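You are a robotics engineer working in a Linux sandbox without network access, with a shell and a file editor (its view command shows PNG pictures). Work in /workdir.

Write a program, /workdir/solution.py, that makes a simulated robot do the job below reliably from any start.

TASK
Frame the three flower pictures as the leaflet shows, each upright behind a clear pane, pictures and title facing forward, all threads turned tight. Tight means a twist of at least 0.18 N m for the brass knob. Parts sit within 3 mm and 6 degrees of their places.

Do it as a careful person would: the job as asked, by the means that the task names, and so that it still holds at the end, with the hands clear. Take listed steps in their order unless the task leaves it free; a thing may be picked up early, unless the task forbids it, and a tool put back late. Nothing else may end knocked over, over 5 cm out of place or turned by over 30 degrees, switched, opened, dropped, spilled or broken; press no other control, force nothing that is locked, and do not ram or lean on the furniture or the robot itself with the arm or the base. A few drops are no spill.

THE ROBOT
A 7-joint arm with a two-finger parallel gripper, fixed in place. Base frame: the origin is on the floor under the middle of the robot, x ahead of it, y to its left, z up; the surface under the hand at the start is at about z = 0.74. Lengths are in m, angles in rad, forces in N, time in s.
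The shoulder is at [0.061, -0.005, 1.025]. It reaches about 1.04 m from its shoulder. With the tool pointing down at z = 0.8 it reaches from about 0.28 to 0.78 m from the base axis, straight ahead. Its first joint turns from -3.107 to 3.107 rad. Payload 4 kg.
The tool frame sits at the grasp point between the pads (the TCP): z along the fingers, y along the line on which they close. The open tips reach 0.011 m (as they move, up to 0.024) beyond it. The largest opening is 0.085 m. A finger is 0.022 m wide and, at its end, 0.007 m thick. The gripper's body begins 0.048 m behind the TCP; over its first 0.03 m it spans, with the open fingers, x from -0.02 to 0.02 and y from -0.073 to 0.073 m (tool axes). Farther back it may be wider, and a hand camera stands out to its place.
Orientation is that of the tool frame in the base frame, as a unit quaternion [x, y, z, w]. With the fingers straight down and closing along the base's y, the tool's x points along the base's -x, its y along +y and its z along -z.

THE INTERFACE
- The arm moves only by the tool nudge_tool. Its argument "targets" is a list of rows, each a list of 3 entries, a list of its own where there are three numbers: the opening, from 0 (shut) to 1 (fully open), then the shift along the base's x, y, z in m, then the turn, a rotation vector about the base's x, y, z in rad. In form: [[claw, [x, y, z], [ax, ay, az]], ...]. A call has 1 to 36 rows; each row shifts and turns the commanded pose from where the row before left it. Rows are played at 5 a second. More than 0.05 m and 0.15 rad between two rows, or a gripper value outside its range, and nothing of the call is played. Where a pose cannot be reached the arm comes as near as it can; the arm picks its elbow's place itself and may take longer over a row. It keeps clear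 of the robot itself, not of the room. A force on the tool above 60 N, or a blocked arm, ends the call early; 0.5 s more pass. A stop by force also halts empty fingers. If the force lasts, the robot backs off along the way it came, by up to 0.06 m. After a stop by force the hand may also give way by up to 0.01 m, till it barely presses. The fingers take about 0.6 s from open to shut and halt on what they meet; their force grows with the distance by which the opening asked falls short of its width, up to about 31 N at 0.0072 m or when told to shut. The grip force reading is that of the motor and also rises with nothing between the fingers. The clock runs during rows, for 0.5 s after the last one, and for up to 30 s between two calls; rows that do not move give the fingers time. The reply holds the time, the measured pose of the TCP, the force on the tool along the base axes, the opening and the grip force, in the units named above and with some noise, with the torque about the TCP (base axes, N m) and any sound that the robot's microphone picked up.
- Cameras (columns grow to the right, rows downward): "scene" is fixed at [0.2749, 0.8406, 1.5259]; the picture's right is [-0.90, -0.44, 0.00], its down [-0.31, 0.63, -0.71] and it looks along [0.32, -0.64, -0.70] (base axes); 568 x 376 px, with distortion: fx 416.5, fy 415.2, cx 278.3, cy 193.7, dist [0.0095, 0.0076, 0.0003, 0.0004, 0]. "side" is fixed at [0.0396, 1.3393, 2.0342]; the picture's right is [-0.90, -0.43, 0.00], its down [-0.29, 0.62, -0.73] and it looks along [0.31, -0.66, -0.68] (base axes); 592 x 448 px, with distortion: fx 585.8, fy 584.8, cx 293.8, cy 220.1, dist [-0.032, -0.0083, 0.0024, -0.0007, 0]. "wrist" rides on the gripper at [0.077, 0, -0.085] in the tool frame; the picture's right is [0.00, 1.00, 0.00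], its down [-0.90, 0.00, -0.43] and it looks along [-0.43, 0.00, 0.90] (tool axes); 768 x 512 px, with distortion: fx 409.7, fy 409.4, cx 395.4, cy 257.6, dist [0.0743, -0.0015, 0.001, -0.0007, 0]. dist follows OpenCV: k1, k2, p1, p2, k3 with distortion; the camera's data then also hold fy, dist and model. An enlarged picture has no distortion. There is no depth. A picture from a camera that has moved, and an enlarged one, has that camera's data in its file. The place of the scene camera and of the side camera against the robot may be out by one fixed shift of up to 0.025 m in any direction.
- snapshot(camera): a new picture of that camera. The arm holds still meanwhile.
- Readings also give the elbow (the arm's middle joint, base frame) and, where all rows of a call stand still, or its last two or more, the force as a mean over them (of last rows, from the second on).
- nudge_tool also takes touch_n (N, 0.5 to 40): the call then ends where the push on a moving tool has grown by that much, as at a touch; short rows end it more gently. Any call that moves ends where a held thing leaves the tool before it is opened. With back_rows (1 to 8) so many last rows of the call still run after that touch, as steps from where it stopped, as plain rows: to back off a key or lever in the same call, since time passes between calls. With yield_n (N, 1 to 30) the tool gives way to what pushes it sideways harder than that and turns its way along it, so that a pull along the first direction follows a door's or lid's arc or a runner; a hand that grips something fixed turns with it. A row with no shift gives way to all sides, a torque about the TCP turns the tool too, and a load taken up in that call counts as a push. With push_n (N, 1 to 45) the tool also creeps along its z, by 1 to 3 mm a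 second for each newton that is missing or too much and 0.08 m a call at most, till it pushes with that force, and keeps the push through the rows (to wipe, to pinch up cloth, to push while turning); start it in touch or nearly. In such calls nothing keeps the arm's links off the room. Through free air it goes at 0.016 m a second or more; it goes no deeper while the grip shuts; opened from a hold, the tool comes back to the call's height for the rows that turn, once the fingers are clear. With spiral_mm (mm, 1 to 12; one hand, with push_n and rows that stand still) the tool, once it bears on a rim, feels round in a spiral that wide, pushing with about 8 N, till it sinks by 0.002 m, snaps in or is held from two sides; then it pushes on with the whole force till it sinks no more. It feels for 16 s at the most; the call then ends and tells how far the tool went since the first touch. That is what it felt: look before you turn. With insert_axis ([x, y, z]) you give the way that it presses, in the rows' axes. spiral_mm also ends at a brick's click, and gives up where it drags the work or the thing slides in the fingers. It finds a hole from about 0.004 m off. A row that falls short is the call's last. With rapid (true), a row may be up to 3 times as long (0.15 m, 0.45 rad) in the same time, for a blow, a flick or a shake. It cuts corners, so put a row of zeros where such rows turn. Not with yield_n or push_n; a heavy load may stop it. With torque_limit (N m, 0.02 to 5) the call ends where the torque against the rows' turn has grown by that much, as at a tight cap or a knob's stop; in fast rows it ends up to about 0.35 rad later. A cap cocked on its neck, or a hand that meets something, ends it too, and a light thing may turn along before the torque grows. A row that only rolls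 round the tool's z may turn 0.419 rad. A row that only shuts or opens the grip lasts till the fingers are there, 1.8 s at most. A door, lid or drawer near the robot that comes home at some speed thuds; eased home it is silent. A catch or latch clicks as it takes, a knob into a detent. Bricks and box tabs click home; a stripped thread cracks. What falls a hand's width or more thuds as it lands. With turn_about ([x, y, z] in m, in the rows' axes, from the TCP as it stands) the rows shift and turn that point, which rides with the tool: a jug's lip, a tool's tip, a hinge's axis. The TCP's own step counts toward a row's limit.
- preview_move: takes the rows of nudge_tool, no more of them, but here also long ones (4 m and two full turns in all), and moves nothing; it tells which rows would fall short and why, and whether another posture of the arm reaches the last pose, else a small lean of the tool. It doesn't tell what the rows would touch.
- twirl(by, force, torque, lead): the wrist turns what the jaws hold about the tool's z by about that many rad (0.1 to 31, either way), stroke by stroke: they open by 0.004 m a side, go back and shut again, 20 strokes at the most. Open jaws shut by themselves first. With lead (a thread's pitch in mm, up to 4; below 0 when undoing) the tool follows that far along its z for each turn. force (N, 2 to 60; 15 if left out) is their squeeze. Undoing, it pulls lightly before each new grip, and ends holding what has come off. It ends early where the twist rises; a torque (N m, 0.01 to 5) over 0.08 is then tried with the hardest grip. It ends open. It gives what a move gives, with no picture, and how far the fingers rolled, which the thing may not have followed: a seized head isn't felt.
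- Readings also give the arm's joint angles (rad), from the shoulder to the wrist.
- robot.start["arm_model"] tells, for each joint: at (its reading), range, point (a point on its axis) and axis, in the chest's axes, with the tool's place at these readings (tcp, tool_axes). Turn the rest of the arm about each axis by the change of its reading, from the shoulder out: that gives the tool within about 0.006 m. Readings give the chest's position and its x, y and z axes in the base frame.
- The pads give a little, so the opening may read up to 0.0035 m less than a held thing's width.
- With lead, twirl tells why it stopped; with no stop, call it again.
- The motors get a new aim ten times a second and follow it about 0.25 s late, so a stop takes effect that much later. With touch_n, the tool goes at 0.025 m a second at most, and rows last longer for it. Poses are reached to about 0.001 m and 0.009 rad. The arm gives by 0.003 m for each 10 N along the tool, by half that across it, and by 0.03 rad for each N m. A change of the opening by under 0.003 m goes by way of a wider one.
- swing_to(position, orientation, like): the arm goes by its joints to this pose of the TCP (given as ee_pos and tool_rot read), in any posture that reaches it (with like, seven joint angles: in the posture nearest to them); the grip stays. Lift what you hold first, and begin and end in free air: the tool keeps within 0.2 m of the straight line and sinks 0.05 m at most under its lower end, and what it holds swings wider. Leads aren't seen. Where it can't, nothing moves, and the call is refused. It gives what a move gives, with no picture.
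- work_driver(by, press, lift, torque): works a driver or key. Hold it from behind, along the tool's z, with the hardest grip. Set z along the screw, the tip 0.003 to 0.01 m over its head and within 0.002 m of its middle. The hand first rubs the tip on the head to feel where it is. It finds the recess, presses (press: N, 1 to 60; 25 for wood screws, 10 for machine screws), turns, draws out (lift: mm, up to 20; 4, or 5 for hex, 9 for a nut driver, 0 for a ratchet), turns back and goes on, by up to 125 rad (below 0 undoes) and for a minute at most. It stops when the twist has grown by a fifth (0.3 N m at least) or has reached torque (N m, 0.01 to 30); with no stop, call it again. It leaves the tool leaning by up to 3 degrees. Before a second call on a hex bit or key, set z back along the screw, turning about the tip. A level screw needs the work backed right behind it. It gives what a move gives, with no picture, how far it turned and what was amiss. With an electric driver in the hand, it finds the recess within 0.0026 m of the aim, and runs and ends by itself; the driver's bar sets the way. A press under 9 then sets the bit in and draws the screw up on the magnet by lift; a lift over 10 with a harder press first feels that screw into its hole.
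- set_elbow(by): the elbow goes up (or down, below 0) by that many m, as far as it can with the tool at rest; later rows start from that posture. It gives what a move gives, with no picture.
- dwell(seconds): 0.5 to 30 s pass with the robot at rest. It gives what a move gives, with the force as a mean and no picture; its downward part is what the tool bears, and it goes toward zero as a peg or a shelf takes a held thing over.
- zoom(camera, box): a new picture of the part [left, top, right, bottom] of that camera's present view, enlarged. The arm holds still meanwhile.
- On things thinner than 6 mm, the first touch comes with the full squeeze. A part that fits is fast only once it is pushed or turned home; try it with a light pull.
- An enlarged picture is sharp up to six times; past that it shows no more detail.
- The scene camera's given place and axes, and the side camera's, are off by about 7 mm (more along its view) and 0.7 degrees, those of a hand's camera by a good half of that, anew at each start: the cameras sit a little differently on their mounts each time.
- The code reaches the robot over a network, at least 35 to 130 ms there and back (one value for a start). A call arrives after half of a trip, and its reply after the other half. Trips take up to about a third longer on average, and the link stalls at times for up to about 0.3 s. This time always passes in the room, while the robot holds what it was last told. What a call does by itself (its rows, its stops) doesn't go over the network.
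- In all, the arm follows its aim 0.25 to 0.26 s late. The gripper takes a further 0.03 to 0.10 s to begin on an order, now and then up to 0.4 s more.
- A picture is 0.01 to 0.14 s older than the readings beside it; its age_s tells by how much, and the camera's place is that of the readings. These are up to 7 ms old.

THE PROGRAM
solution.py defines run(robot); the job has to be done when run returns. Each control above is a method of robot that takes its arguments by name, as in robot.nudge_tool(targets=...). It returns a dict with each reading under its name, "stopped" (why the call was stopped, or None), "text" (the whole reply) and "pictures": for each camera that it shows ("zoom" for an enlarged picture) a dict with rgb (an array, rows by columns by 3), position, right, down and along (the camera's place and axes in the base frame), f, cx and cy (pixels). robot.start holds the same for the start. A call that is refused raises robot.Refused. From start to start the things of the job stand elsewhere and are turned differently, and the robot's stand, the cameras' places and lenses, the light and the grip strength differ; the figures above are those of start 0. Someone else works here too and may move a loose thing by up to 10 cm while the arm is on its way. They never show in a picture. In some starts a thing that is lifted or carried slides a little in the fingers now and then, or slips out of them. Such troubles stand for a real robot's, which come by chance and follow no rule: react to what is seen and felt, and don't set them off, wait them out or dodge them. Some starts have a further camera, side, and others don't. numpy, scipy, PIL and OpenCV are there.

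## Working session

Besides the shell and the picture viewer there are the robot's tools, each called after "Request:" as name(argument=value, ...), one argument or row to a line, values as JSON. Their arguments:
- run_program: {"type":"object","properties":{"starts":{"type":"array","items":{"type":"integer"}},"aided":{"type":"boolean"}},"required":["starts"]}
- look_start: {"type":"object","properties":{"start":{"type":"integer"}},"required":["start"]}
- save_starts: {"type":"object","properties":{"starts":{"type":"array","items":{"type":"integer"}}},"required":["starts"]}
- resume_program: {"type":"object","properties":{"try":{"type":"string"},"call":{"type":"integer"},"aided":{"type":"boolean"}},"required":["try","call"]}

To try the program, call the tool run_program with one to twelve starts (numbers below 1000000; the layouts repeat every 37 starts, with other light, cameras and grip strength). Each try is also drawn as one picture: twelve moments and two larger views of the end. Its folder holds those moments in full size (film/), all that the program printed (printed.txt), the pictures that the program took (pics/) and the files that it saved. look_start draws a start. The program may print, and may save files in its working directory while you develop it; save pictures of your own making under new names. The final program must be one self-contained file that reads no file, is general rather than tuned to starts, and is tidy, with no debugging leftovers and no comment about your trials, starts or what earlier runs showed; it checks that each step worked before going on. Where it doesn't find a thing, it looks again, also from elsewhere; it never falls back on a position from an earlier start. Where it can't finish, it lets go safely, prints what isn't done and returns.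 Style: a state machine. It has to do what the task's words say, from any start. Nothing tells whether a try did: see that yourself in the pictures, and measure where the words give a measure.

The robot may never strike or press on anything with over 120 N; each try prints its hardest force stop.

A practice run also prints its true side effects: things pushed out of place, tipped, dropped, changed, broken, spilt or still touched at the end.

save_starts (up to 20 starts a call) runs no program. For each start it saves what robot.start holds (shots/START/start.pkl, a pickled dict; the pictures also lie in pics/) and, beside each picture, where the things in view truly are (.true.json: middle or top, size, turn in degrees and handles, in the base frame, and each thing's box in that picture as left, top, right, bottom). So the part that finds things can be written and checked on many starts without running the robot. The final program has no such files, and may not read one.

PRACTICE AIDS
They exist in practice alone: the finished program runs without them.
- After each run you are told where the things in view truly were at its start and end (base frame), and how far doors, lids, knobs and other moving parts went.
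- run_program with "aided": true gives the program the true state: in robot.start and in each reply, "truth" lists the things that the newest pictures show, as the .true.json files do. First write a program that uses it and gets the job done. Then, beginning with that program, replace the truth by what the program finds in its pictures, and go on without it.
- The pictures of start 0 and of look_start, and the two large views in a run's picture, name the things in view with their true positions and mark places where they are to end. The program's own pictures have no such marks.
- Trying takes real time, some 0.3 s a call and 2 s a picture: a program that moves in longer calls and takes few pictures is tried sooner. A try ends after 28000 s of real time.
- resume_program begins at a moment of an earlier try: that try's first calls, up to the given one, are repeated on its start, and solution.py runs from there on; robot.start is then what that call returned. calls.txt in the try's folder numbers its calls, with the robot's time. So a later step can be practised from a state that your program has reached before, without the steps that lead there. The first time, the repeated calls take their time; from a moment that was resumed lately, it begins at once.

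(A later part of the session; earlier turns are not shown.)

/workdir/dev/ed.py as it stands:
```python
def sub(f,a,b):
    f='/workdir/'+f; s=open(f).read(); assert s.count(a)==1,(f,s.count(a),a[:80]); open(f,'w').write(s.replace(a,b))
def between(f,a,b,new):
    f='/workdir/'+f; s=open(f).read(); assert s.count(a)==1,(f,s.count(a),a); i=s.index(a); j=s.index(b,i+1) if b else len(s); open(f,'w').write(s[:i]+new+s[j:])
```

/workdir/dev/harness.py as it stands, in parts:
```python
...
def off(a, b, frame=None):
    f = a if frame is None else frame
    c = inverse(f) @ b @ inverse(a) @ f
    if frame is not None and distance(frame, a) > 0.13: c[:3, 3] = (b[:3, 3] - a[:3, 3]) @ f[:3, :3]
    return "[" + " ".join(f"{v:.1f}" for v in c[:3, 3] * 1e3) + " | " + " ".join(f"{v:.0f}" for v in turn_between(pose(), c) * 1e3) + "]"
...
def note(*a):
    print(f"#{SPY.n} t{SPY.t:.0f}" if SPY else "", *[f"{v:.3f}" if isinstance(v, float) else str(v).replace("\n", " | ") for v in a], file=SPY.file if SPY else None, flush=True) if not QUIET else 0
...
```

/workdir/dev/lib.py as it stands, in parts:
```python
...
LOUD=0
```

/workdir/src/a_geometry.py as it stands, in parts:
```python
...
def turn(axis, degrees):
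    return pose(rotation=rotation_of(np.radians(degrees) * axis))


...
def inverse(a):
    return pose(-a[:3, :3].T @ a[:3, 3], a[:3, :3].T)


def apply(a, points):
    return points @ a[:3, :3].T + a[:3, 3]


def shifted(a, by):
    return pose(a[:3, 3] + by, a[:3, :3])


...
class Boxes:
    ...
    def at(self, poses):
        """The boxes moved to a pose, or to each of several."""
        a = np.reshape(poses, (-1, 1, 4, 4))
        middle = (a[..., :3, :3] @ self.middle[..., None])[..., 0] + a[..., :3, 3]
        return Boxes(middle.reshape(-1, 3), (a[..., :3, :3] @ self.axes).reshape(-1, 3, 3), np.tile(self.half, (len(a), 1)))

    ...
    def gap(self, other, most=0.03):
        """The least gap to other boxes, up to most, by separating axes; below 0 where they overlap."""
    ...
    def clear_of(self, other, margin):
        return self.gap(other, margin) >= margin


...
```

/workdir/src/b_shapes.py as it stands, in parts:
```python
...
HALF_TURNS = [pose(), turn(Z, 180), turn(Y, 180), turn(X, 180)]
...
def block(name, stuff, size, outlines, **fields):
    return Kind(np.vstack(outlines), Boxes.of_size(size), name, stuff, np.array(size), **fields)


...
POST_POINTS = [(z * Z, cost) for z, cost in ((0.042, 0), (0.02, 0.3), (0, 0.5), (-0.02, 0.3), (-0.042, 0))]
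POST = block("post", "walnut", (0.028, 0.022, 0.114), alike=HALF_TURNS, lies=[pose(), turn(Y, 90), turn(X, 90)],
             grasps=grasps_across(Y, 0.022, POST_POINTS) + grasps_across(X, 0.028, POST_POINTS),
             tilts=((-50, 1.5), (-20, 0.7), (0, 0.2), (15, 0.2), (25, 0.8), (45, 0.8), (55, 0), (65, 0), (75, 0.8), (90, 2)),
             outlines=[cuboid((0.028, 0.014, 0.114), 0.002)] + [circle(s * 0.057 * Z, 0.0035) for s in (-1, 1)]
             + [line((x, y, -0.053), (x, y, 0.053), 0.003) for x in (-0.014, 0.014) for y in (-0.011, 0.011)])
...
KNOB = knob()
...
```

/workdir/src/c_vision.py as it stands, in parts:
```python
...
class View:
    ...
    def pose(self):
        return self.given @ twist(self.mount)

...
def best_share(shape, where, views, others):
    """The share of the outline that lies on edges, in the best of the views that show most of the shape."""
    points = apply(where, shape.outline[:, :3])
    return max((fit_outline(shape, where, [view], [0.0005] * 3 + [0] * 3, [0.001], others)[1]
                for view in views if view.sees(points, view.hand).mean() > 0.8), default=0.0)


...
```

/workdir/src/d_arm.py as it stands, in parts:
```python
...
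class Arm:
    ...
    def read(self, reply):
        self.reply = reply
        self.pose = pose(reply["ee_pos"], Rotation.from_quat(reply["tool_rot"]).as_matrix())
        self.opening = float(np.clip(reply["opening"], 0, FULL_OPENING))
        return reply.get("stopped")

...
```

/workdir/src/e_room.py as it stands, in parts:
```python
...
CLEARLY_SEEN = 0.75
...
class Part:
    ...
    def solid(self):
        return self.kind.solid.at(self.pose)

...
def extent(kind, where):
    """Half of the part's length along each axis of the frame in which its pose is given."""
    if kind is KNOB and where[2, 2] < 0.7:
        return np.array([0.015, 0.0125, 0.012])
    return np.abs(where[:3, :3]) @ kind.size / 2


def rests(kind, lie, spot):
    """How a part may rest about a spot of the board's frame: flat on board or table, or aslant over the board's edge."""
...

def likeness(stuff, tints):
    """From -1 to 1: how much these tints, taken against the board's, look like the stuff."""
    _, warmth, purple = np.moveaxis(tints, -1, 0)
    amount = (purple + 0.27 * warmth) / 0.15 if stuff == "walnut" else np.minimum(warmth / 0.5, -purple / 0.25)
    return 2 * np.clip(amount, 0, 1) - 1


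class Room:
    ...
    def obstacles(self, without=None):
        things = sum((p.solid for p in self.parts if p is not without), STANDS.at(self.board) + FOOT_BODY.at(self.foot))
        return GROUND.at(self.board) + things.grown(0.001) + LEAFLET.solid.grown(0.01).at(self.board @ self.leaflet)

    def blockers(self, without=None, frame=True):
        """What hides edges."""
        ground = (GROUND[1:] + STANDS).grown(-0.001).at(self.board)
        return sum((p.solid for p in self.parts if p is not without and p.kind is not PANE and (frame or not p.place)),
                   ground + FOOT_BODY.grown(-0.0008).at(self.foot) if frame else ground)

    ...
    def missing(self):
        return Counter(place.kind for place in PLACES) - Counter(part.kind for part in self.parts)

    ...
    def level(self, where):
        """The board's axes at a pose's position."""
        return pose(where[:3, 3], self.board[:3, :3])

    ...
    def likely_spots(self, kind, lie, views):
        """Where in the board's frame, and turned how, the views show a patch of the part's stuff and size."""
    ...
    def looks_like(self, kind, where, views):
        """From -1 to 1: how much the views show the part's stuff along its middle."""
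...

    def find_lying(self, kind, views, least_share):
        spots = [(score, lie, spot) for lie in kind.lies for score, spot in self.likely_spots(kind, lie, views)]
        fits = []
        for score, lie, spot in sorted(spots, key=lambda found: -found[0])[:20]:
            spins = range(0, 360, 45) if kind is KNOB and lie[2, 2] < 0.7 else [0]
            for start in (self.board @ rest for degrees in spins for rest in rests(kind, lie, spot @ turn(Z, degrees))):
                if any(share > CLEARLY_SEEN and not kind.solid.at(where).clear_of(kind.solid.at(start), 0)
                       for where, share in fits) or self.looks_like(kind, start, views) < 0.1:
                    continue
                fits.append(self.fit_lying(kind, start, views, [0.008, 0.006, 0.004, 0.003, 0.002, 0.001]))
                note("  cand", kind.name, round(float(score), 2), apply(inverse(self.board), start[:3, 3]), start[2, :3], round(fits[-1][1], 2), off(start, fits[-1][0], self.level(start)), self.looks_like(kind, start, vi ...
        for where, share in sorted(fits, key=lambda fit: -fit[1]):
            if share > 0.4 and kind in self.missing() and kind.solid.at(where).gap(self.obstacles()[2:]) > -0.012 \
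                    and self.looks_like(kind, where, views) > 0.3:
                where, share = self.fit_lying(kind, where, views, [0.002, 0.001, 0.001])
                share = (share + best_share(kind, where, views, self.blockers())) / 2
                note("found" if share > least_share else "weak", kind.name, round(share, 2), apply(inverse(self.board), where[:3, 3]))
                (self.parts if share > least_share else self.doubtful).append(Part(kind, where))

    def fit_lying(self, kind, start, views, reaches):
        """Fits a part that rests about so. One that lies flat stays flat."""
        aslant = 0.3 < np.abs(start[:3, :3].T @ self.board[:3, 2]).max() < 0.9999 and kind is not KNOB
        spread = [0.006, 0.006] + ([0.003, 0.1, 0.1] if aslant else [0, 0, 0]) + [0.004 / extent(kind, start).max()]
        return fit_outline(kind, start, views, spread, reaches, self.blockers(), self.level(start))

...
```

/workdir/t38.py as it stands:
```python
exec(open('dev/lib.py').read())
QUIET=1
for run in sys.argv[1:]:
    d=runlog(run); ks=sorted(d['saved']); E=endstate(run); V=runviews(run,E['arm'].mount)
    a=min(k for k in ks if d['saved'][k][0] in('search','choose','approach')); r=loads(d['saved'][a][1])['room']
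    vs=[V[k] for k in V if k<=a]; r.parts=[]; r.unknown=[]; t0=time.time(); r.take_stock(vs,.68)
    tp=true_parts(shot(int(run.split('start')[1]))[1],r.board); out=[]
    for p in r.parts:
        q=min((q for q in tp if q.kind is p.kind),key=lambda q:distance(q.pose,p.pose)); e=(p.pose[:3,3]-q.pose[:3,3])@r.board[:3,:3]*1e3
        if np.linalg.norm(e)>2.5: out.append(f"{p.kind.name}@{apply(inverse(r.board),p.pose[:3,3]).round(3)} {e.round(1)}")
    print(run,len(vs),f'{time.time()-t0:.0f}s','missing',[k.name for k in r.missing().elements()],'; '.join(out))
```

```bash
cd /workdir && sed -i "s/a=min(k for k in ks if d\['saved'\]\[k\]\[0\] in('search','choose','approach'))/a=min(k for k in ks if d['saved'][k][0] in('choose','approach','end'))/; s/r.parts=\[\]; r.unknown=\[\];/r.parts=[]; r.unknown=[]; r.tried=[];/; s/^QUIET=1/QUIET=1-int(os.environ.get('L',0)); LOUD=1-QUIET/" t38.py && L=1 python t38.py 019_start4 019_start19 | grep -i "post" | cut -c1-170
```

```text
   cand post 1.370 [-0.155 -0.204  0.014] [-1.  0. -0.] 0.740 [1.3 -1.2 0.0 | -0 -0 -8] 0.9423077 0.9423077
   cand post 1.270 [-0.155 -0.204  0.011] [ 0.  1. -0.] 0.340 [0.8 -0.8 0.0 | -0 -0 -59] 0.9423077 0.9423077
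   cand post 1.250 [-0.155 -0.261  0.014] [-1.  0. -0.] 0.820 [1.7 1.1 0.0 | 0 0 4] 0.9589041 0.9594595
   cand post 1.200 [-0.155 -0.372  0.011] [ 0.  1. -0.] 0.750 [1.7 -2.7 -0.0 | -0 -0 -8] 0.9411765 0.9423077
   cand post 1.190 [-0.155 -0.318  0.014] [-1.  0. -0.] 0.740 [1.2 2.2 0.0 | -0 -0 -1] 0.9485056 0.94827586
   cand post 1.190 [-0.155 -0.318  0.011] [ 0.  1. -0.] 0.730 [2.0 -1.2 0.0 | -0 -0 -2] 0.94827586 0.9491525
   cand post 1.170 [-0.155 -0.369  0.014] [-1.  0. -0.] 0.830 [1.7 -1.1 0.0 | 0 0 6] 0.9411765 0.9411765
   cand post 1.010 [-0.185 -0.21   0.057] [-0.  0.  1.] 0.220 [-4.0 1.7 -0.0 | -0 -0 -98] 0.6685714 0.62373173
   cand post 0.780 [-0.185 -0.306  0.057] [-0.  0.  1.] 0.300 [2.5 3.2 0.0 | -0 -0 -112] 0.6526818 0.7746856
   cand post 0.690 [-0.122 -0.297  0.057] [-0.  0.  1.] 0.160 [-0.2 -2.2 0.0 | 0 0 63] 0.54976517 0.6063346
 found post 0.850 [-0.153 -0.37   0.014]
 found post 0.830 [-0.153 -0.26   0.014]
 found post 0.850 [-0.154 -0.316  0.014]
 found post 0.830 [-0.154 -0.205  0.014]
   cand post 1.250 [-0.152 -0.204  0.014] [-1.  0. -0.] 0.870 [-1.1 -1.3 0.0 | 0 0 -5] 0.9589041 0.9577465
   cand post 1.170 [-0.155 -0.264  0.011] [ 0.  1. -0.] 0.690 [2.2 0.4 -0.0 | 0 0 -2] 0.96428573 0.96385545
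   cand post 1.130 [-0.155 -0.264  0.014] [-1.  0. -0.] 0.790 [1.9 3.7 0.0 | -0 -0 2] 0.96428573 0.9634146
   cand post 1.090 [-0.149 -0.384  0.014] [-1.  0. -0.] 0.490 [-3.5 -4.8 0.0 | -0 -0 0] 0.94472325 0.75788873
   cand post 1.070 [-0.152 -0.309  0.014] [-1.  0. -0.] 0.530 [-2.0 -4.5 0.0 | 0 0 -54] 0.9594595 0.9594595
   cand post 1.070 [-0.203 -0.333  0.057] [0. 0. 1.] 0.270 [0.5 -1.0 0.0 | 0 0 -19] 0.25784916 0.22814715
   cand post 1.060 [-0.149 -0.384  0.011] [ 0.  1. -0.] 0.690 [-3.9 4.9 0.0 | -0 -0 4] 0.94545454 0.9444444
   cand post 1.050 [-0.152 -0.318  0.011] [ 0.  1. -0.] 0.670 [-0.9 -3.0 -0.0 | 0 0 -40] 0.95652175 0.95288944
   cand post 0.980 [-0.155 -0.183  0.057] [-0.  0.  1.] 0.280 [-1.5 -0.1 -0.0 | 0 0 -37] 0.32024482 0.38215894
   cand post 0.950 [-0.134 -0.333  0.057] [0. 0. 1.] 0.250 [1.7 -1.0 -0.0 | 0 0 -27] 0.19633871 0.19499466
   cand post 0.900 [-0.194 -0.351  0.011] [-0.  1. -0.] 0.460 [-2.1 -3.9 0.0 | -0 -0 15] 0.8641675 0.78729075
   cand post 0.890 [-0.197 -0.348  0.014] [-1.  0.  0.] 0.320 [-1.8 0.9 -0.0 | 0 0 -3] 0.8362922 0.83167976
   cand post 0.720 [-0.125 -0.348  0.011] [-0.  1. -0.] 0.360 [3.0 -0.5 0.0 | -0 -0 40] 0.7374487 0.72109014
   cand post 0.710 [-0.125 -0.345  0.014] [-1.  0.  0.] 0.410 [2.9 -0.5 0.0 | -0 -0 57] 0.7755859 0.73254025
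 found post 0.840 [-0.153 -0.205  0.014]
 found post 0.820 [-0.153 -0.26   0.014]
 found post 0.760 [-0.153 -0.379  0.011]
 weak post 0.670 [-0.153 -0.321  0.011]
 weak post 0.590 [-0.154 -0.313  0.014]
019_start19 10 14s missing ['post'] post@[-0.153 -0.379  0.011] [ 0.5 -9.1 -3.7]
```

```bash
cd /workdir && python - <<'E'
exec(open('/workdir/dev/ed.py').read())
sub('src/b_shapes.py','''POST = block("post", "walnut", (0.028, 0.022, 0.114), alike=HALF_TURNS, lies=[pose(), turn(Y, 90), turn(X, 90)],''',
'''POST = block("post", "walnut", (0.028, 0.022, 0.114), alike=HALF_TURNS,
             lies=[pose(), turn(X, 90), turn(X, 90) @ turn(Z, 90)],''')
between('src/e_room.py','    def find_lying(self','    def fit_lying(self','''    def find_lying(self, kind, views, least_share):
        spots = [(score, lie, spot) for lie in kind.lies for score, spot in self.likely_spots(kind, lie, views)]
        fits = []
        for score, lie, spot in sorted(spots, key=lambda found: -found[0])[:20]:
            spins = range(0, 360, 45) if kind is KNOB and lie[2, 2] < 0.7 else [0]
            for start in (self.board @ rest for degrees in spins for rest in rests(kind, lie, spot @ turn(Z, degrees))):
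                if any(share > CLEARLY_SEEN and not kind.solid.at(where).clear_of(kind.solid.at(start), 0)
                       for where, share in fits) or self.looks_like(kind, start, views) < 0.1:
                    continue
                fits.append(self.fit_lying(kind, start, views, [0.008, 0.006, 0.004, 0.003, 0.002, 0.001]))
                note("  cand", kind.name, round(float(score), 2), apply(inverse(self.board), start[:3, 3]), start[2, :3], round(fits[-1][1], 2), off(start, fits[-1][0], self.level(start)), self.looks_like(kind, start, views), self.looks_like(kind, fits[-1][0], views)) if LOUD else 0
        for where, share in sorted(fits, key=lambda fit: -fit[1]):
            if share > 0.4 and kind in self.missing() and kind.solid.at(where).gap(self.obstacles()[2:]) > -0.012 \\
                    and self.looks_like(kind, where, views) > 0.3:
                where, share = max((self.fit_lying(kind, start, views, [0.003, 0.002, 0.001, 0.001])
                                    for start in look_alikes(kind, where)), key=lambda fit: fit[1])
                share = (share + best_share(kind, where, views, self.blockers())) / 2
                note("found" if share > least_share else "weak", kind.name, round(share, 2), apply(inverse(self.board), where[:3, 3]))
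                (self.parts if share > least_share else self.doubtful).append(Part(kind, where))

''')
sub('src/e_room.py','def likeness(stuff, tints):','''def look_alikes(kind, where):
    """This pose and those that a lying post's many parallel edges let it be taken for."""
    if kind is not POST or abs(where[2, 2]) > 0.5:
        return [where]
    rolled = where @ turn(Z, 90)
    rolled = shifted(rolled, (extent(kind, rolled) - extent(kind, where)) * Z)
    return [shifted(lying, aside * np.cross(Z, where[:3, 2])) for lying in (where, rolled) for aside in (0, -0.004, 0.004, -0.008, 0.008)]


def likeness(stuff, tints):''')
E
python t38.py 019_start{0,1,3,4,6} 013_start{12,15,17} > /tmp/o1 2>&1 & cd /workdir && python t38.py 019_start{7,8,9,10,19} 013_start{18,2,5} > /tmp/o2 2>&1; wait; cat /tmp/o1 /tmp/o2
```

```text
019_start0 10 20s missing [] 
019_start1 14 25s missing [] post@[-0.154 -0.319  0.011] [-0.5 -4.9 -3. ]
019_start3 10 17s missing ['fern picture', 'pane', 'pane', 'pane'] 
019_start4 10 20s missing [] 
019_start6 12 20s missing [] post@[-0.153 -0.319  0.011] [-0.1 -3.6 -4.1]
013_start12 11 22s missing ['post', 'knob', 'knob'] 
013_start15 11 28s missing ['post', 'fern picture', 'pane', 'pane', 'pane'] 
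013_start17 11 23s missing ['post'] 
019_start7 10 19s missing [] 
019_start8 10 23s missing ['post'] 
019_start9 12 22s missing [] 
019_start10 12 28s missing ['top rail'] 
019_start19 10 20s missing [] post@[-0.153 -0.375  0.011] [ 0.2 -4.6 -3.7]
013_start18 11 25s missing [] 
013_start2 11 24s missing ['post'] 
013_start5 11 22s missing [] 
```

```bash
cd /workdir && ls && wc -l src/*.py && cat src/g_job.py | sed -n 1,420p
```

```text
build.py
dev
old
pics
runs
shots
solution.py
src
start0
t1.py
t10.py
t11.py
t12.py
t13.py
t14.py
t15.py
t16.py
t17.py
t18.py
t19.py
t2.py
t20.py
t21.py
t22.py
t23.py
t24.py
t25.py
t26.py
t27.py
t28.py
t29.py
t3.py
t30.py
t31.py
t32.py
t33.py
t34.py
t35.py
t36.py
t37.py
t38.py
t4.py
t5.py
t6.py
t7.py
t8.py
t9.py
   169 src/a_geometry.py
   225 src/b_shapes.py
   186 src/c_vision.py
   246 src/d_arm.py
   386 src/e_room.py
   218 src/f_plan.py
   576 src/g_job.py
  2006 total
# ---------------------------------------------------------------------------------- turning a knob

PITCH = 0.001
THREAD_START = 0.0063   # how far above its seat a knob is when the thread takes it
FIRM, TIGHT = 0.30, 0.23    # N m: the twist aimed at, and the least that will do


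class Thread:
    """A knob on its rod, turned by rolling the tool, which may lean a little against the rod."""
    SWEEP = 2.4                             # rad to each side of the wrist's middle
    HEAD = (tip_reach(0.025) - 0.007) * Z   # where the knob's head belongs in the tool frame

    def __init__(self, arm, target, height):
        self.arm, self.target, self.height = arm, target, height
        self.width = arm.opening
        self.light_grip = self.width - 0.052 / max(arm.reply["grasp_force"], 20)
        self.level = arm.pose[:3, 1]        # the line on which the fingers close square to the rod

    def error(self):
        """From the point between the pads to the knob's head."""
        return apply(self.target, (0.006 + max(self.height, 0.0)) * Z) - apply(self.arm.pose, self.HEAD)

    def wind_back(self, wrist_angle):
        """Lets go, rolls back till the wrist stands at this angle, and centres the fingers on the knob."""
        arm = self.arm
        arm.grip(self.width + 0.012)
        before = self.error()
        arm.roll(arm.wrist_angle - wrist_angle)
        arm.play([arm.row((before + self.error()) / 2)])
        note("   back", before * 1e3, self.error() * 1e3, arm.wrist_angle)

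    def turn_down(self):
        """Turns the knob with a light grip, as far as the wrist goes; tells whether that ended early."""
        arm, before = self.arm, self.arm.pose
        arm.grip(self.light_grip)
        by = max(arm.wrist_angle + self.SWEEP, 0.4)
        stopped = arm.roll(by, shift=-PITCH * by / (2 * np.pi) * Z * (self.height > 0), torque_limit=0.12)
        turned = (turn_between(before, arm.pose) @ before[:3, 2] + 0.5) % (2 * np.pi) - 0.5
        self.height -= PITCH * turned / (2 * np.pi)
        note("   down", by, turned, self.height * 1e3, self.error() * 1e3, arm.reply["wrist_force"], arm.reply["torque"], arm.opening, arm.reply["grasp_force"], stopped)
        return bool(stopped)

    def has_taken(self):
        """Tries with a light pull whether the thread holds the knob."""
        arm, before = self.arm, self.arm.pose
        taken = arm.feel(shifted(before, 0.008 * Z), 3, 0.0015) and distance(before, arm.pose) < 0.004
        note("pull", taken, off(before, arm.pose, pose(before[:3, 3])), arm.reply["wrist_force"])
        return taken

    def tighten(self):
        """Turns the knob about its rod with the hardest grip, in small steps; gives the twist in the last of them."""
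        arm = self.arm
        closing = arm.pose[:3, 1]
        past = np.arctan2(np.cross(self.level, closing) @ arm.pose[:3, 2], self.level @ closing)
        options = arm.wrist_angle + (past + np.pi / 2) % np.pi - np.pi / 2 + np.array([-np.pi, 0, np.pi])
        self.wind_back(options[np.abs(options - 0.2).argmin()])
        arm.grip(0.0)
        twists = []
        for step in range(16):
            lever = arm.pose[:3, :3] @ self.HEAD
            arm.play([arm.row(spin=-0.04 * Z)], turn_about=lever.tolist())
            twists.append(arm.reply["torque"][2] - np.cross(lever, arm.reply["wrist_force"])[2])
            twist_now = np.mean(twists[-3:])
            if step >= 2 and twist_now > FIRM or step >= 5 and twist_now < 0.06:
                break
        note("   firm", np.array(twists), self.error() * 1e3, arm.reply["wrist_force"], arm.reply["torque"], arm.opening)
        return twist_now


# ---------------------------------------------------------------------------------- the job

LOOKING_CLAW = 0.022    # with the fingers so, they hide little and their edges show the camera's mounting
# Ways of looking: the point looked at, its distance, and the tool's bearing and tilt in degrees.
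BOARD_LOOKS = (((-0.06, -0.25, 0), 0.40, 0, 25), ((-0.02, 0, 0.02), 0.32, 75, 50), ((-0.06, 0, 0), 0.40, 0, 25),
               ((-0.06, 0.24, 0), 0.40, 15, 30), ((-0.02, 0.02, 0.02), 0.30, -35, 10))
FOOT_LOOKS = (((-0.02, -0.06, 0.05), 0.34, 0, 45), ((-0.02, 0.06, 0.05), 0.34, 45, 45))
FRAME_LOOKS = (((-0.02, 0.03, 0.09), 0.34, 0, 75), ((-0.02, -0.03, 0.09), 0.36, 0, 45))
LOOSE_THINGS = Boxes.spanning((-0.33, 0.2, -0.5, 0.5, 0, 0.12))     # room kept for parts whose place is not known
DITHER = ((0, 0), (-0.0015, 0), (0.0015, 0), (0, 0.0015), (0, -0.0015))    # along the pads and across them
MOST_EFFORTS = 30       # plans and setbacks on the way to one place
MOST_VIEWS = 24         # in one search


class Job:
    """A state machine: each state is a method that does one step, checks it and gives the next state."""

    def __init__(self, robot):
        self.robot = robot
        self.arm = Arm(robot)
        self.room = None
        self.views = []             # of the wrist camera, since things last changed
        self.focus = None           # where a part was lost
        self.transfer = None
        self.held = None            # the held part's pose in the tool frame
        self.misses = 0             # of the opening, with the part that is held
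        self.aside = np.zeros(3)    # by which the aim is moved after a miss
        self.foot_in_doubt = False
        self.thread = None          # the knob that is being turned
        self.tight = []             # the places of the knobs that are tight
        self.troubles = []          # poses of the tool at which a step has failed
        self.efforts = 0
        self.fewest_open = len(PLACES)
        self.reason = None

    def run(self):
        state = self.locate
        while state:
            try:
                state = state()
            except (Setback, self.robot.Refused) as setback:
                state = self.after(setback)

    def after(self, setback):
        self.efforts, self.reason = self.efforts + 1, str(setback)
        return self.recover if self.efforts <= MOST_EFFORTS + 4 * (self.held is not None) else self.give_up

    # Finding things.

    def locate(self):
        """Finds the board and the leaflet roughly."""
        for views in self.overviews():
            match, board = find_board(views, self.arm.shoulder)
            seen, share = fit_outline(PLAIN_FIXTURE, board, views, [0.02] * 3 + [0.01, 0.01, 0.03],
                                      [0.012, 0.008, 0.006, 0.004, 0.003])
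            contrast, leaflet = find_leaflet(views, seen)
            note("locate", match, share, contrast, leaflet[:3, 3])
            if match > 0.3 and share > SEEN and contrast > 0.1:
                self.room = Room(board, leaflet)
                return self.survey
        raise Setback("the framing board and the leaflet were not found")

    def overviews(self):
        """Views of the whole table: from each fixed camera, then from the hand held high."""
        for camera in sorted(self.robot.start["pictures"].keys() - {"wrist"}):
            yield [View(self.robot.snapshot(camera=camera)["pictures"][camera], np.zeros(6))]
        arm, views = self.arm, []
        arm.rise()
        for bearing in (-1.0, -0.35, 0.35, 1.0):
            arm.swing(np.array([bearing, -0.2, 0, 1.3, 0, 1.3, 0]))
            views.append(arm.look())
        yield views

    def look_from(self, tool):
        self.arm.travel(tool, self.wide_berth())
        return self.arm.look()

    def wide_berth(self):
        """Readies the hand for looking, and gives what it has to keep clear of meanwhile."""
        self.arm.claw = LOOKING_CLAW
        return self.room.obstacles() + LOOSE_THINGS.at(self.room.board)

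    def look_at(self, frame, looks):
        return [self.look_from(stance(self.arm, self.wide_berth(), frame, *look)) for look in looks]

    def scout(self, count):
        """Takes more views, of the places that those at hand show least."""
        for _ in range(count):
            self.views.append(self.look_from(vantage(self.arm, self.room, self.wide_berth(), self.views,
                                                     *self.room.hiding_places(self.focus))))

    def survey(self):
        """Measures the board, the foot and the mounting of the wrist camera."""
        room = self.room
        self.views = self.look_at(room.board, BOARD_LOOKS)
        room.board = find_board(self.views, self.arm.shoulder)[1]
        share = room.measure(self.views)
        note("survey", share, self.arm.mount * 1e3, room.tint)
        if share < SEEN:
            self.room = None
            raise Setback("the framing board could not be measured")
        self.scout(3)
        return self.search

    def search(self):
        """Finds the missing parts in the views at hand, or looks for them from more places."""
        room = self.room
        if self.views:
            room.take_stock(self.views, 0.68 if len(self.views) < MOST_VIEWS / 2 else 0.5)
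        missing = room.missing()
        if not missing:
            self.focus = None
            return self.choose
        self.reason = "not found: " + ", ".join(kind.name for kind in missing)
        note(self.reason)
        if len(self.views) >= MOST_VIEWS:
            return self.give_up
        self.scout(2)
        return self.search

    def lose(self, *parts):
        """Forgets where these parts are, so that they are looked for."""
        self.room.parts = [part for part in self.room.parts if part not in parts]
        self.views, self.focus = [], parts[0].pose[:3, 3] if parts else None

    def check_foot(self):
        """Measures the foot anew from two sides; it lies loose and may have slid."""
        room = self.room
        where, share = room.fit_foot(self.look_at(room.foot, FOOT_LOOKS), [0.012, 0.008, 0.005, 0.003, 0.002, 0.0015, 0.001, 0.001])
        note("check foot", share, off(room.foot, where))
        if share < SEEN:
            raise Setback("the foot is not where it was")
        room.move_foot(where)
        self.foot_in_doubt = False
        return self.choose

    # Taking a part.

    def open_places(self):
        return [place for place in PLACES if place in self.room.unfilled() or place.kind is KNOB and place not in self.tight]

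    def choose(self):
        """Plans the next pick and put, in the leaflet's order."""
        arm, room, places = self.arm, self.room, self.open_places()
        if len(places) < self.fewest_open:
            self.fewest_open, self.efforts, self.troubles, arm.wary = len(places), 0, [], False
        if self.efforts > MOST_EFFORTS:
            return self.give_up
        if self.foot_in_doubt:
            return self.check_foot
        if room.missing():
            return self.search
        if not places:
            return self.inspect
        place, self.efforts = places[0], self.efforts + 1
        if place not in room.unfilled():
            return self.reach_for_knob
        early = early_transfer(arm, room, self.troubles) if place is PLACES[0] else None
        self.transfer = t = early or next_transfer(arm, room, place, self.troubles)
        if t is None:
            self.lose(*room.loose(place.kind))
            raise Setback(f"there is no way to take the {place.kind.name}")
        note("plan", "EARLY" if early else "", t.part.kind.name, apply(inverse(room.board), t.part.pose[:3, 3]), "to", apply(inverse(room.board), t.target[:3, 3]), "tilt", t.grasp.tilt, "cost", float(t.cost), "fall", float(t.fall), t.grasp.play)
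        return self.approach

    def approach(self):
        """Goes near the part and sees whether it is still there."""
        arm, room, t = self.arm, self.room, self.transfer
        part, arm.claw = t.part, t.grasp.opening
        self.troubles.append(t.pick)
        arm.travel(backed(t.pick, STANDOFF), room.obstacles(), then=[t.pick, shifted(t.pick, LIFT * Z)])
        view = arm.look()
        seen, share = fit_outline(part.kind, part.pose, [view], IN_STAND if part.in_stand else ON_TABLE,
                                  [0.004, 0.003, 0.002, 0.001, 0.001], room.blockers(part), room.level(part.pose))
        note("seen", share, off(part.pose, seen, room.level(part.pose)))
        if share > SEEN:
            part.pose = seen
        elif len(self.troubles) < 3 or share < 0.3:
            self.lose(part)
            self.views = [view]
            raise Setback(f"the {part.kind.name} is not where it was")
        return self.grasp

    def take(self, tool):
        """Goes in by feel and grips the part; backs out again where that fails."""
        arm, t = self.arm, self.transfer
        met = arm.close_in(tool, -tool[:3, 2], (0.045, 0.028, 0.012, 0))
        note("at grasp", met, off(tool, arm.pose), arm.reply["wrist_force"])
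        if not met:
            arm.grip(0.0)
        note("gripped", arm.opening, arm.reply["grasp_force"], off(tool, arm.pose), arm.reply["wrist_force"])
        if not self.holding():
            arm.grip(t.grasp.opening)
            self.lose(*self.room.loose_near(t.part))
            arm.move(backed(tool, STANDOFF), step=0.025)
            raise Setback(f"the fingers missed the {t.part.kind.name}")

    def grasp(self):
        """Grips the part and lifts it."""
        arm, t = self.arm, self.transfer
        self.take(t.pick)
        slip = inverse(arm.pose) @ t.pick
        self.held = twist(np.r_[slip[:3, 3] * (1, 0, 1), turn_between(pose(), slip) * Y]) @ inverse(t.grasp.tool)
        self.lift(self.hanging_free(arm.pose, LIFT))
        self.troubles.pop()
        return self.carry

    def holding(self):
        return self.arm.claw == 0 and abs(self.arm.opening - self.transfer.grasp.width) < 0.004

    def check_hold(self):
        if not self.holding():
            raise Setback(f"the {self.transfer.part.kind.name} slipped out of the fingers")

    @property
    def load(self):
        return self.transfer.part.kind.solid.at(self.held)

    def hanging_free(self, tool, least):
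        """The pose, at least so far above this one, at which the held part hangs free."""
        obstacles = self.room.obstacles(self.transfer.part)
        poses = [shifted(tool, rise * Z) for rise in np.arange(least, 0.2, 0.004)]
        return next((above for above in poses if self.load.at(above).clear_of(obstacles, 0.008)), poses[0])

    def lift(self, tool):
        """Raises the held part by feel. One that does not come is let go."""
        arm, t = self.arm, self.transfer
        if arm.feel(tool, 8) and self.holding():
            arm.grip(t.grasp.opening)
            self.foot_in_doubt = True
            raise Setback(f"the {t.part.kind.name} is stuck")
        self.check_hold()

    # Setting it in.

    def carry(self):
        t, room = self.transfer, self.room
        tool, self.misses, self.aside = t.target @ inverse(self.held), 0, np.zeros(3)
        self.troubles.append(tool)
        self.arm.travel(self.hanging_free(tool, t.entry + 0.02), room.obstacles(t.part), self.load, then=[shifted(tool, t.fall * Z)])
        if t.place and t.place not in room.tried:
            room.tried.append(t.place)
        return self.align

    def align(self):
        """Sees how the part sits in the fingers now, and brings it right over its opening."""
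        arm, t = self.arm, self.transfer
        self.check_hold()
        held = self.seen_in_hand()
        if held is not self.held:
            self.held, t.grasp = held, replace(t.grasp, tool=inverse(held))
            planner = Planner(arm, self.room, t.part, grasps=[t.grasp])
            falls = planner.endings(t.place)[2] if t.place else [0.0] * planner.has_room(t.target, 0)
            if len(falls) == 0:
                raise Setback(f"the {t.part.kind.name} has slid too far in the fingers")
            t.fall = falls[0]
            arm.move(self.above(t.entry + 0.022), step=0.02)
        for stops in ((0.011, 0.005), (0.0035,), (0.0025,)):
            if arm.close_in(self.above(t.entry), Z, stops, self.end):
                return self.try_again
            note("over", *self.miss())
            if np.linalg.norm(self.offset()[:2]) < 0.0008:
                break
        return self.insert

    def seen_in_hand(self):
        """The held part's pose in the tool frame: the one known, unless the wrist camera clearly shows another."""
        arm, view = self.arm, self.arm.look()
        held, share = self.fit_held(view)
        if share > CLEARLY_SEEN and not self.misses and not self.differs(held):
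            return self.held
        arm.move(shifted(arm.pose, self.room.foot[:3, :3] @ (-0.008, 0.008, 0.008)))
        view = arm.look().joined(view)
        held, share = self.fit_held(view)
        if share < CLEARLY_SEEN or self.misses:
            sideways = (-0.006, 0, 0.006) if self.transfer.part.kind is POST else (0,)
            slides = itertools.product(sideways, [0], (0.006, 0, -0.006, -0.012), [0], np.linspace(-0.24, 0.24, 7), [0])
            other, better = max((self.fit_held(view, slide) for slide in slides), key=lambda fit: fit[1])
            note("held?", better, off(self.held, other, self.held @ pose(self.transfer.part.kind.lower_end)))
            if better > share + (0.1 if self.misses else 0.2):
                held, share = other, better
        return held if share > (SEEN if self.misses else 0.7) and self.differs(held) else self.held

    def fit_held(self, view, slide=None):
        """Fits the held part, which may have given way to its weight: it sinks between the pads or pivots on them."""
        kind, up = self.transfer.part.kind, unit(self.held[:3, 2] * (1, 0, 1))
        pads = pose(0.015 * Z, np.column_stack([np.cross(Y, up), Y, up]))
        start = pads @ twist(np.zeros(6) if slide is None else slide) @ inverse(pads) @ self.held
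        spread = [0.003 if kind is POST else 0.0006, 0.0004, 0.003, 0.004, 0.02 if kind.stands else 0.04, 0.005]
        seen, share = fit_outline(kind, view.tool @ start, [view], spread, [0.004, 0.003, 0.002, 0.001, 0.001],
                                  self.room.blockers(self.transfer.part), view.tool @ pads)
        note("held", len(view.layers), share, "end", off(view.tool @ self.held, seen, view.tool @ self.held @ pose(kind.lower_end)), self.arm.opening) if slide is None else 0
        return inverse(view.tool) @ seen, share

    def differs(self, held):
        """Whether the held part's pose in the tool frame differs enough from the known one to matter."""
        change = inverse(self.held) @ held
        shift = apply(change, self.transfer.part.kind.lower_end) - self.transfer.part.kind.lower_end
        return np.linalg.norm(shift * (1, 1, 0.5)) > (0.001 if self.misses else 0.002) or np.hypot(*change[:2, 2]) > 0.035

    @property
    def end(self):
        """The held part's lower end in the tool frame."""
        return apply(self.held, self.transfer.part.kind.lower_end)

    def above(self, height):
        """The tool's pose with the held part so far above its target."""
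        return shifted(self.transfer.target, self.aside + height * Z) @ inverse(self.held)

    def offset(self):
        return apply(self.arm.pose, self.end) - apply(self.above(0), self.end)

    def lower(self, height, force, step):
        """Lowers the held part by feel to this height above its target; tells whether it met something."""
        met = self.arm.feel(self.above(height), force, step, self.end)
        note("lower", height, met, *self.miss())
        self.check_hold()
        return met

    def miss(self):
        return (self.offset() @ self.room.foot[:3, :3] * 1e3).round(1), (turn_between(self.above(0), self.arm.pose) * 1e3).round(), self.arm.reply["wrist_force"], self.arm.reply["torque"]

    def insert(self):
        """Lowers the part; the height at which it meets something tells whether it went in."""
        t = self.transfer
        if t.part.kind is KNOB and t.place:
            met = self.lower(0.0, 3, 0.0015)
            return self.start_thread if met and (self.misses or self.offset()[2] < t.entry - 0.0017) else self.try_again
        if t.part.kind is RAIL and t.place:
            return self.work_in
        if t.entry < 0.02:
            self.lower(-0.003, 4, 0.0015)
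            return self.release if self.offset()[2] < (t.entry / 2 or 0.009) else self.try_again
        if self.lower(t.entry - 0.008, 5, 0.002):
            return self.try_again
        if self.lower(t.fall or 0.007, 10, 0.005):
            return self.release if self.offset()[2] < max(t.entry / 2, 0.016) else self.try_again
        if not t.fall:
            self.lower(-0.003, 5, 0.0015)
        return self.release

    def work_in(self):
        """Lowers the rail. Where it bears on the tips or the shoulders of the rods, the hand feels round till it sinks."""
        arm, height = self.arm, np.inf
        self.lower(-0.003, 5, 0.002)
        while 0.005 < self.offset()[2] < height - 0.002:
            height = self.offset()[2]
            arm.play([arm.row()] * 2, push_n=6, spiral_mm=3.5 if height > 0.019 else 2, insert_axis=[0, 0, -1])
            note("spiral", *self.miss(), arm.reply["stopped"])
            if self.offset()[2] < height - 0.002:
                self.aside = self.aside + self.offset() * (1, 1, 0)
```

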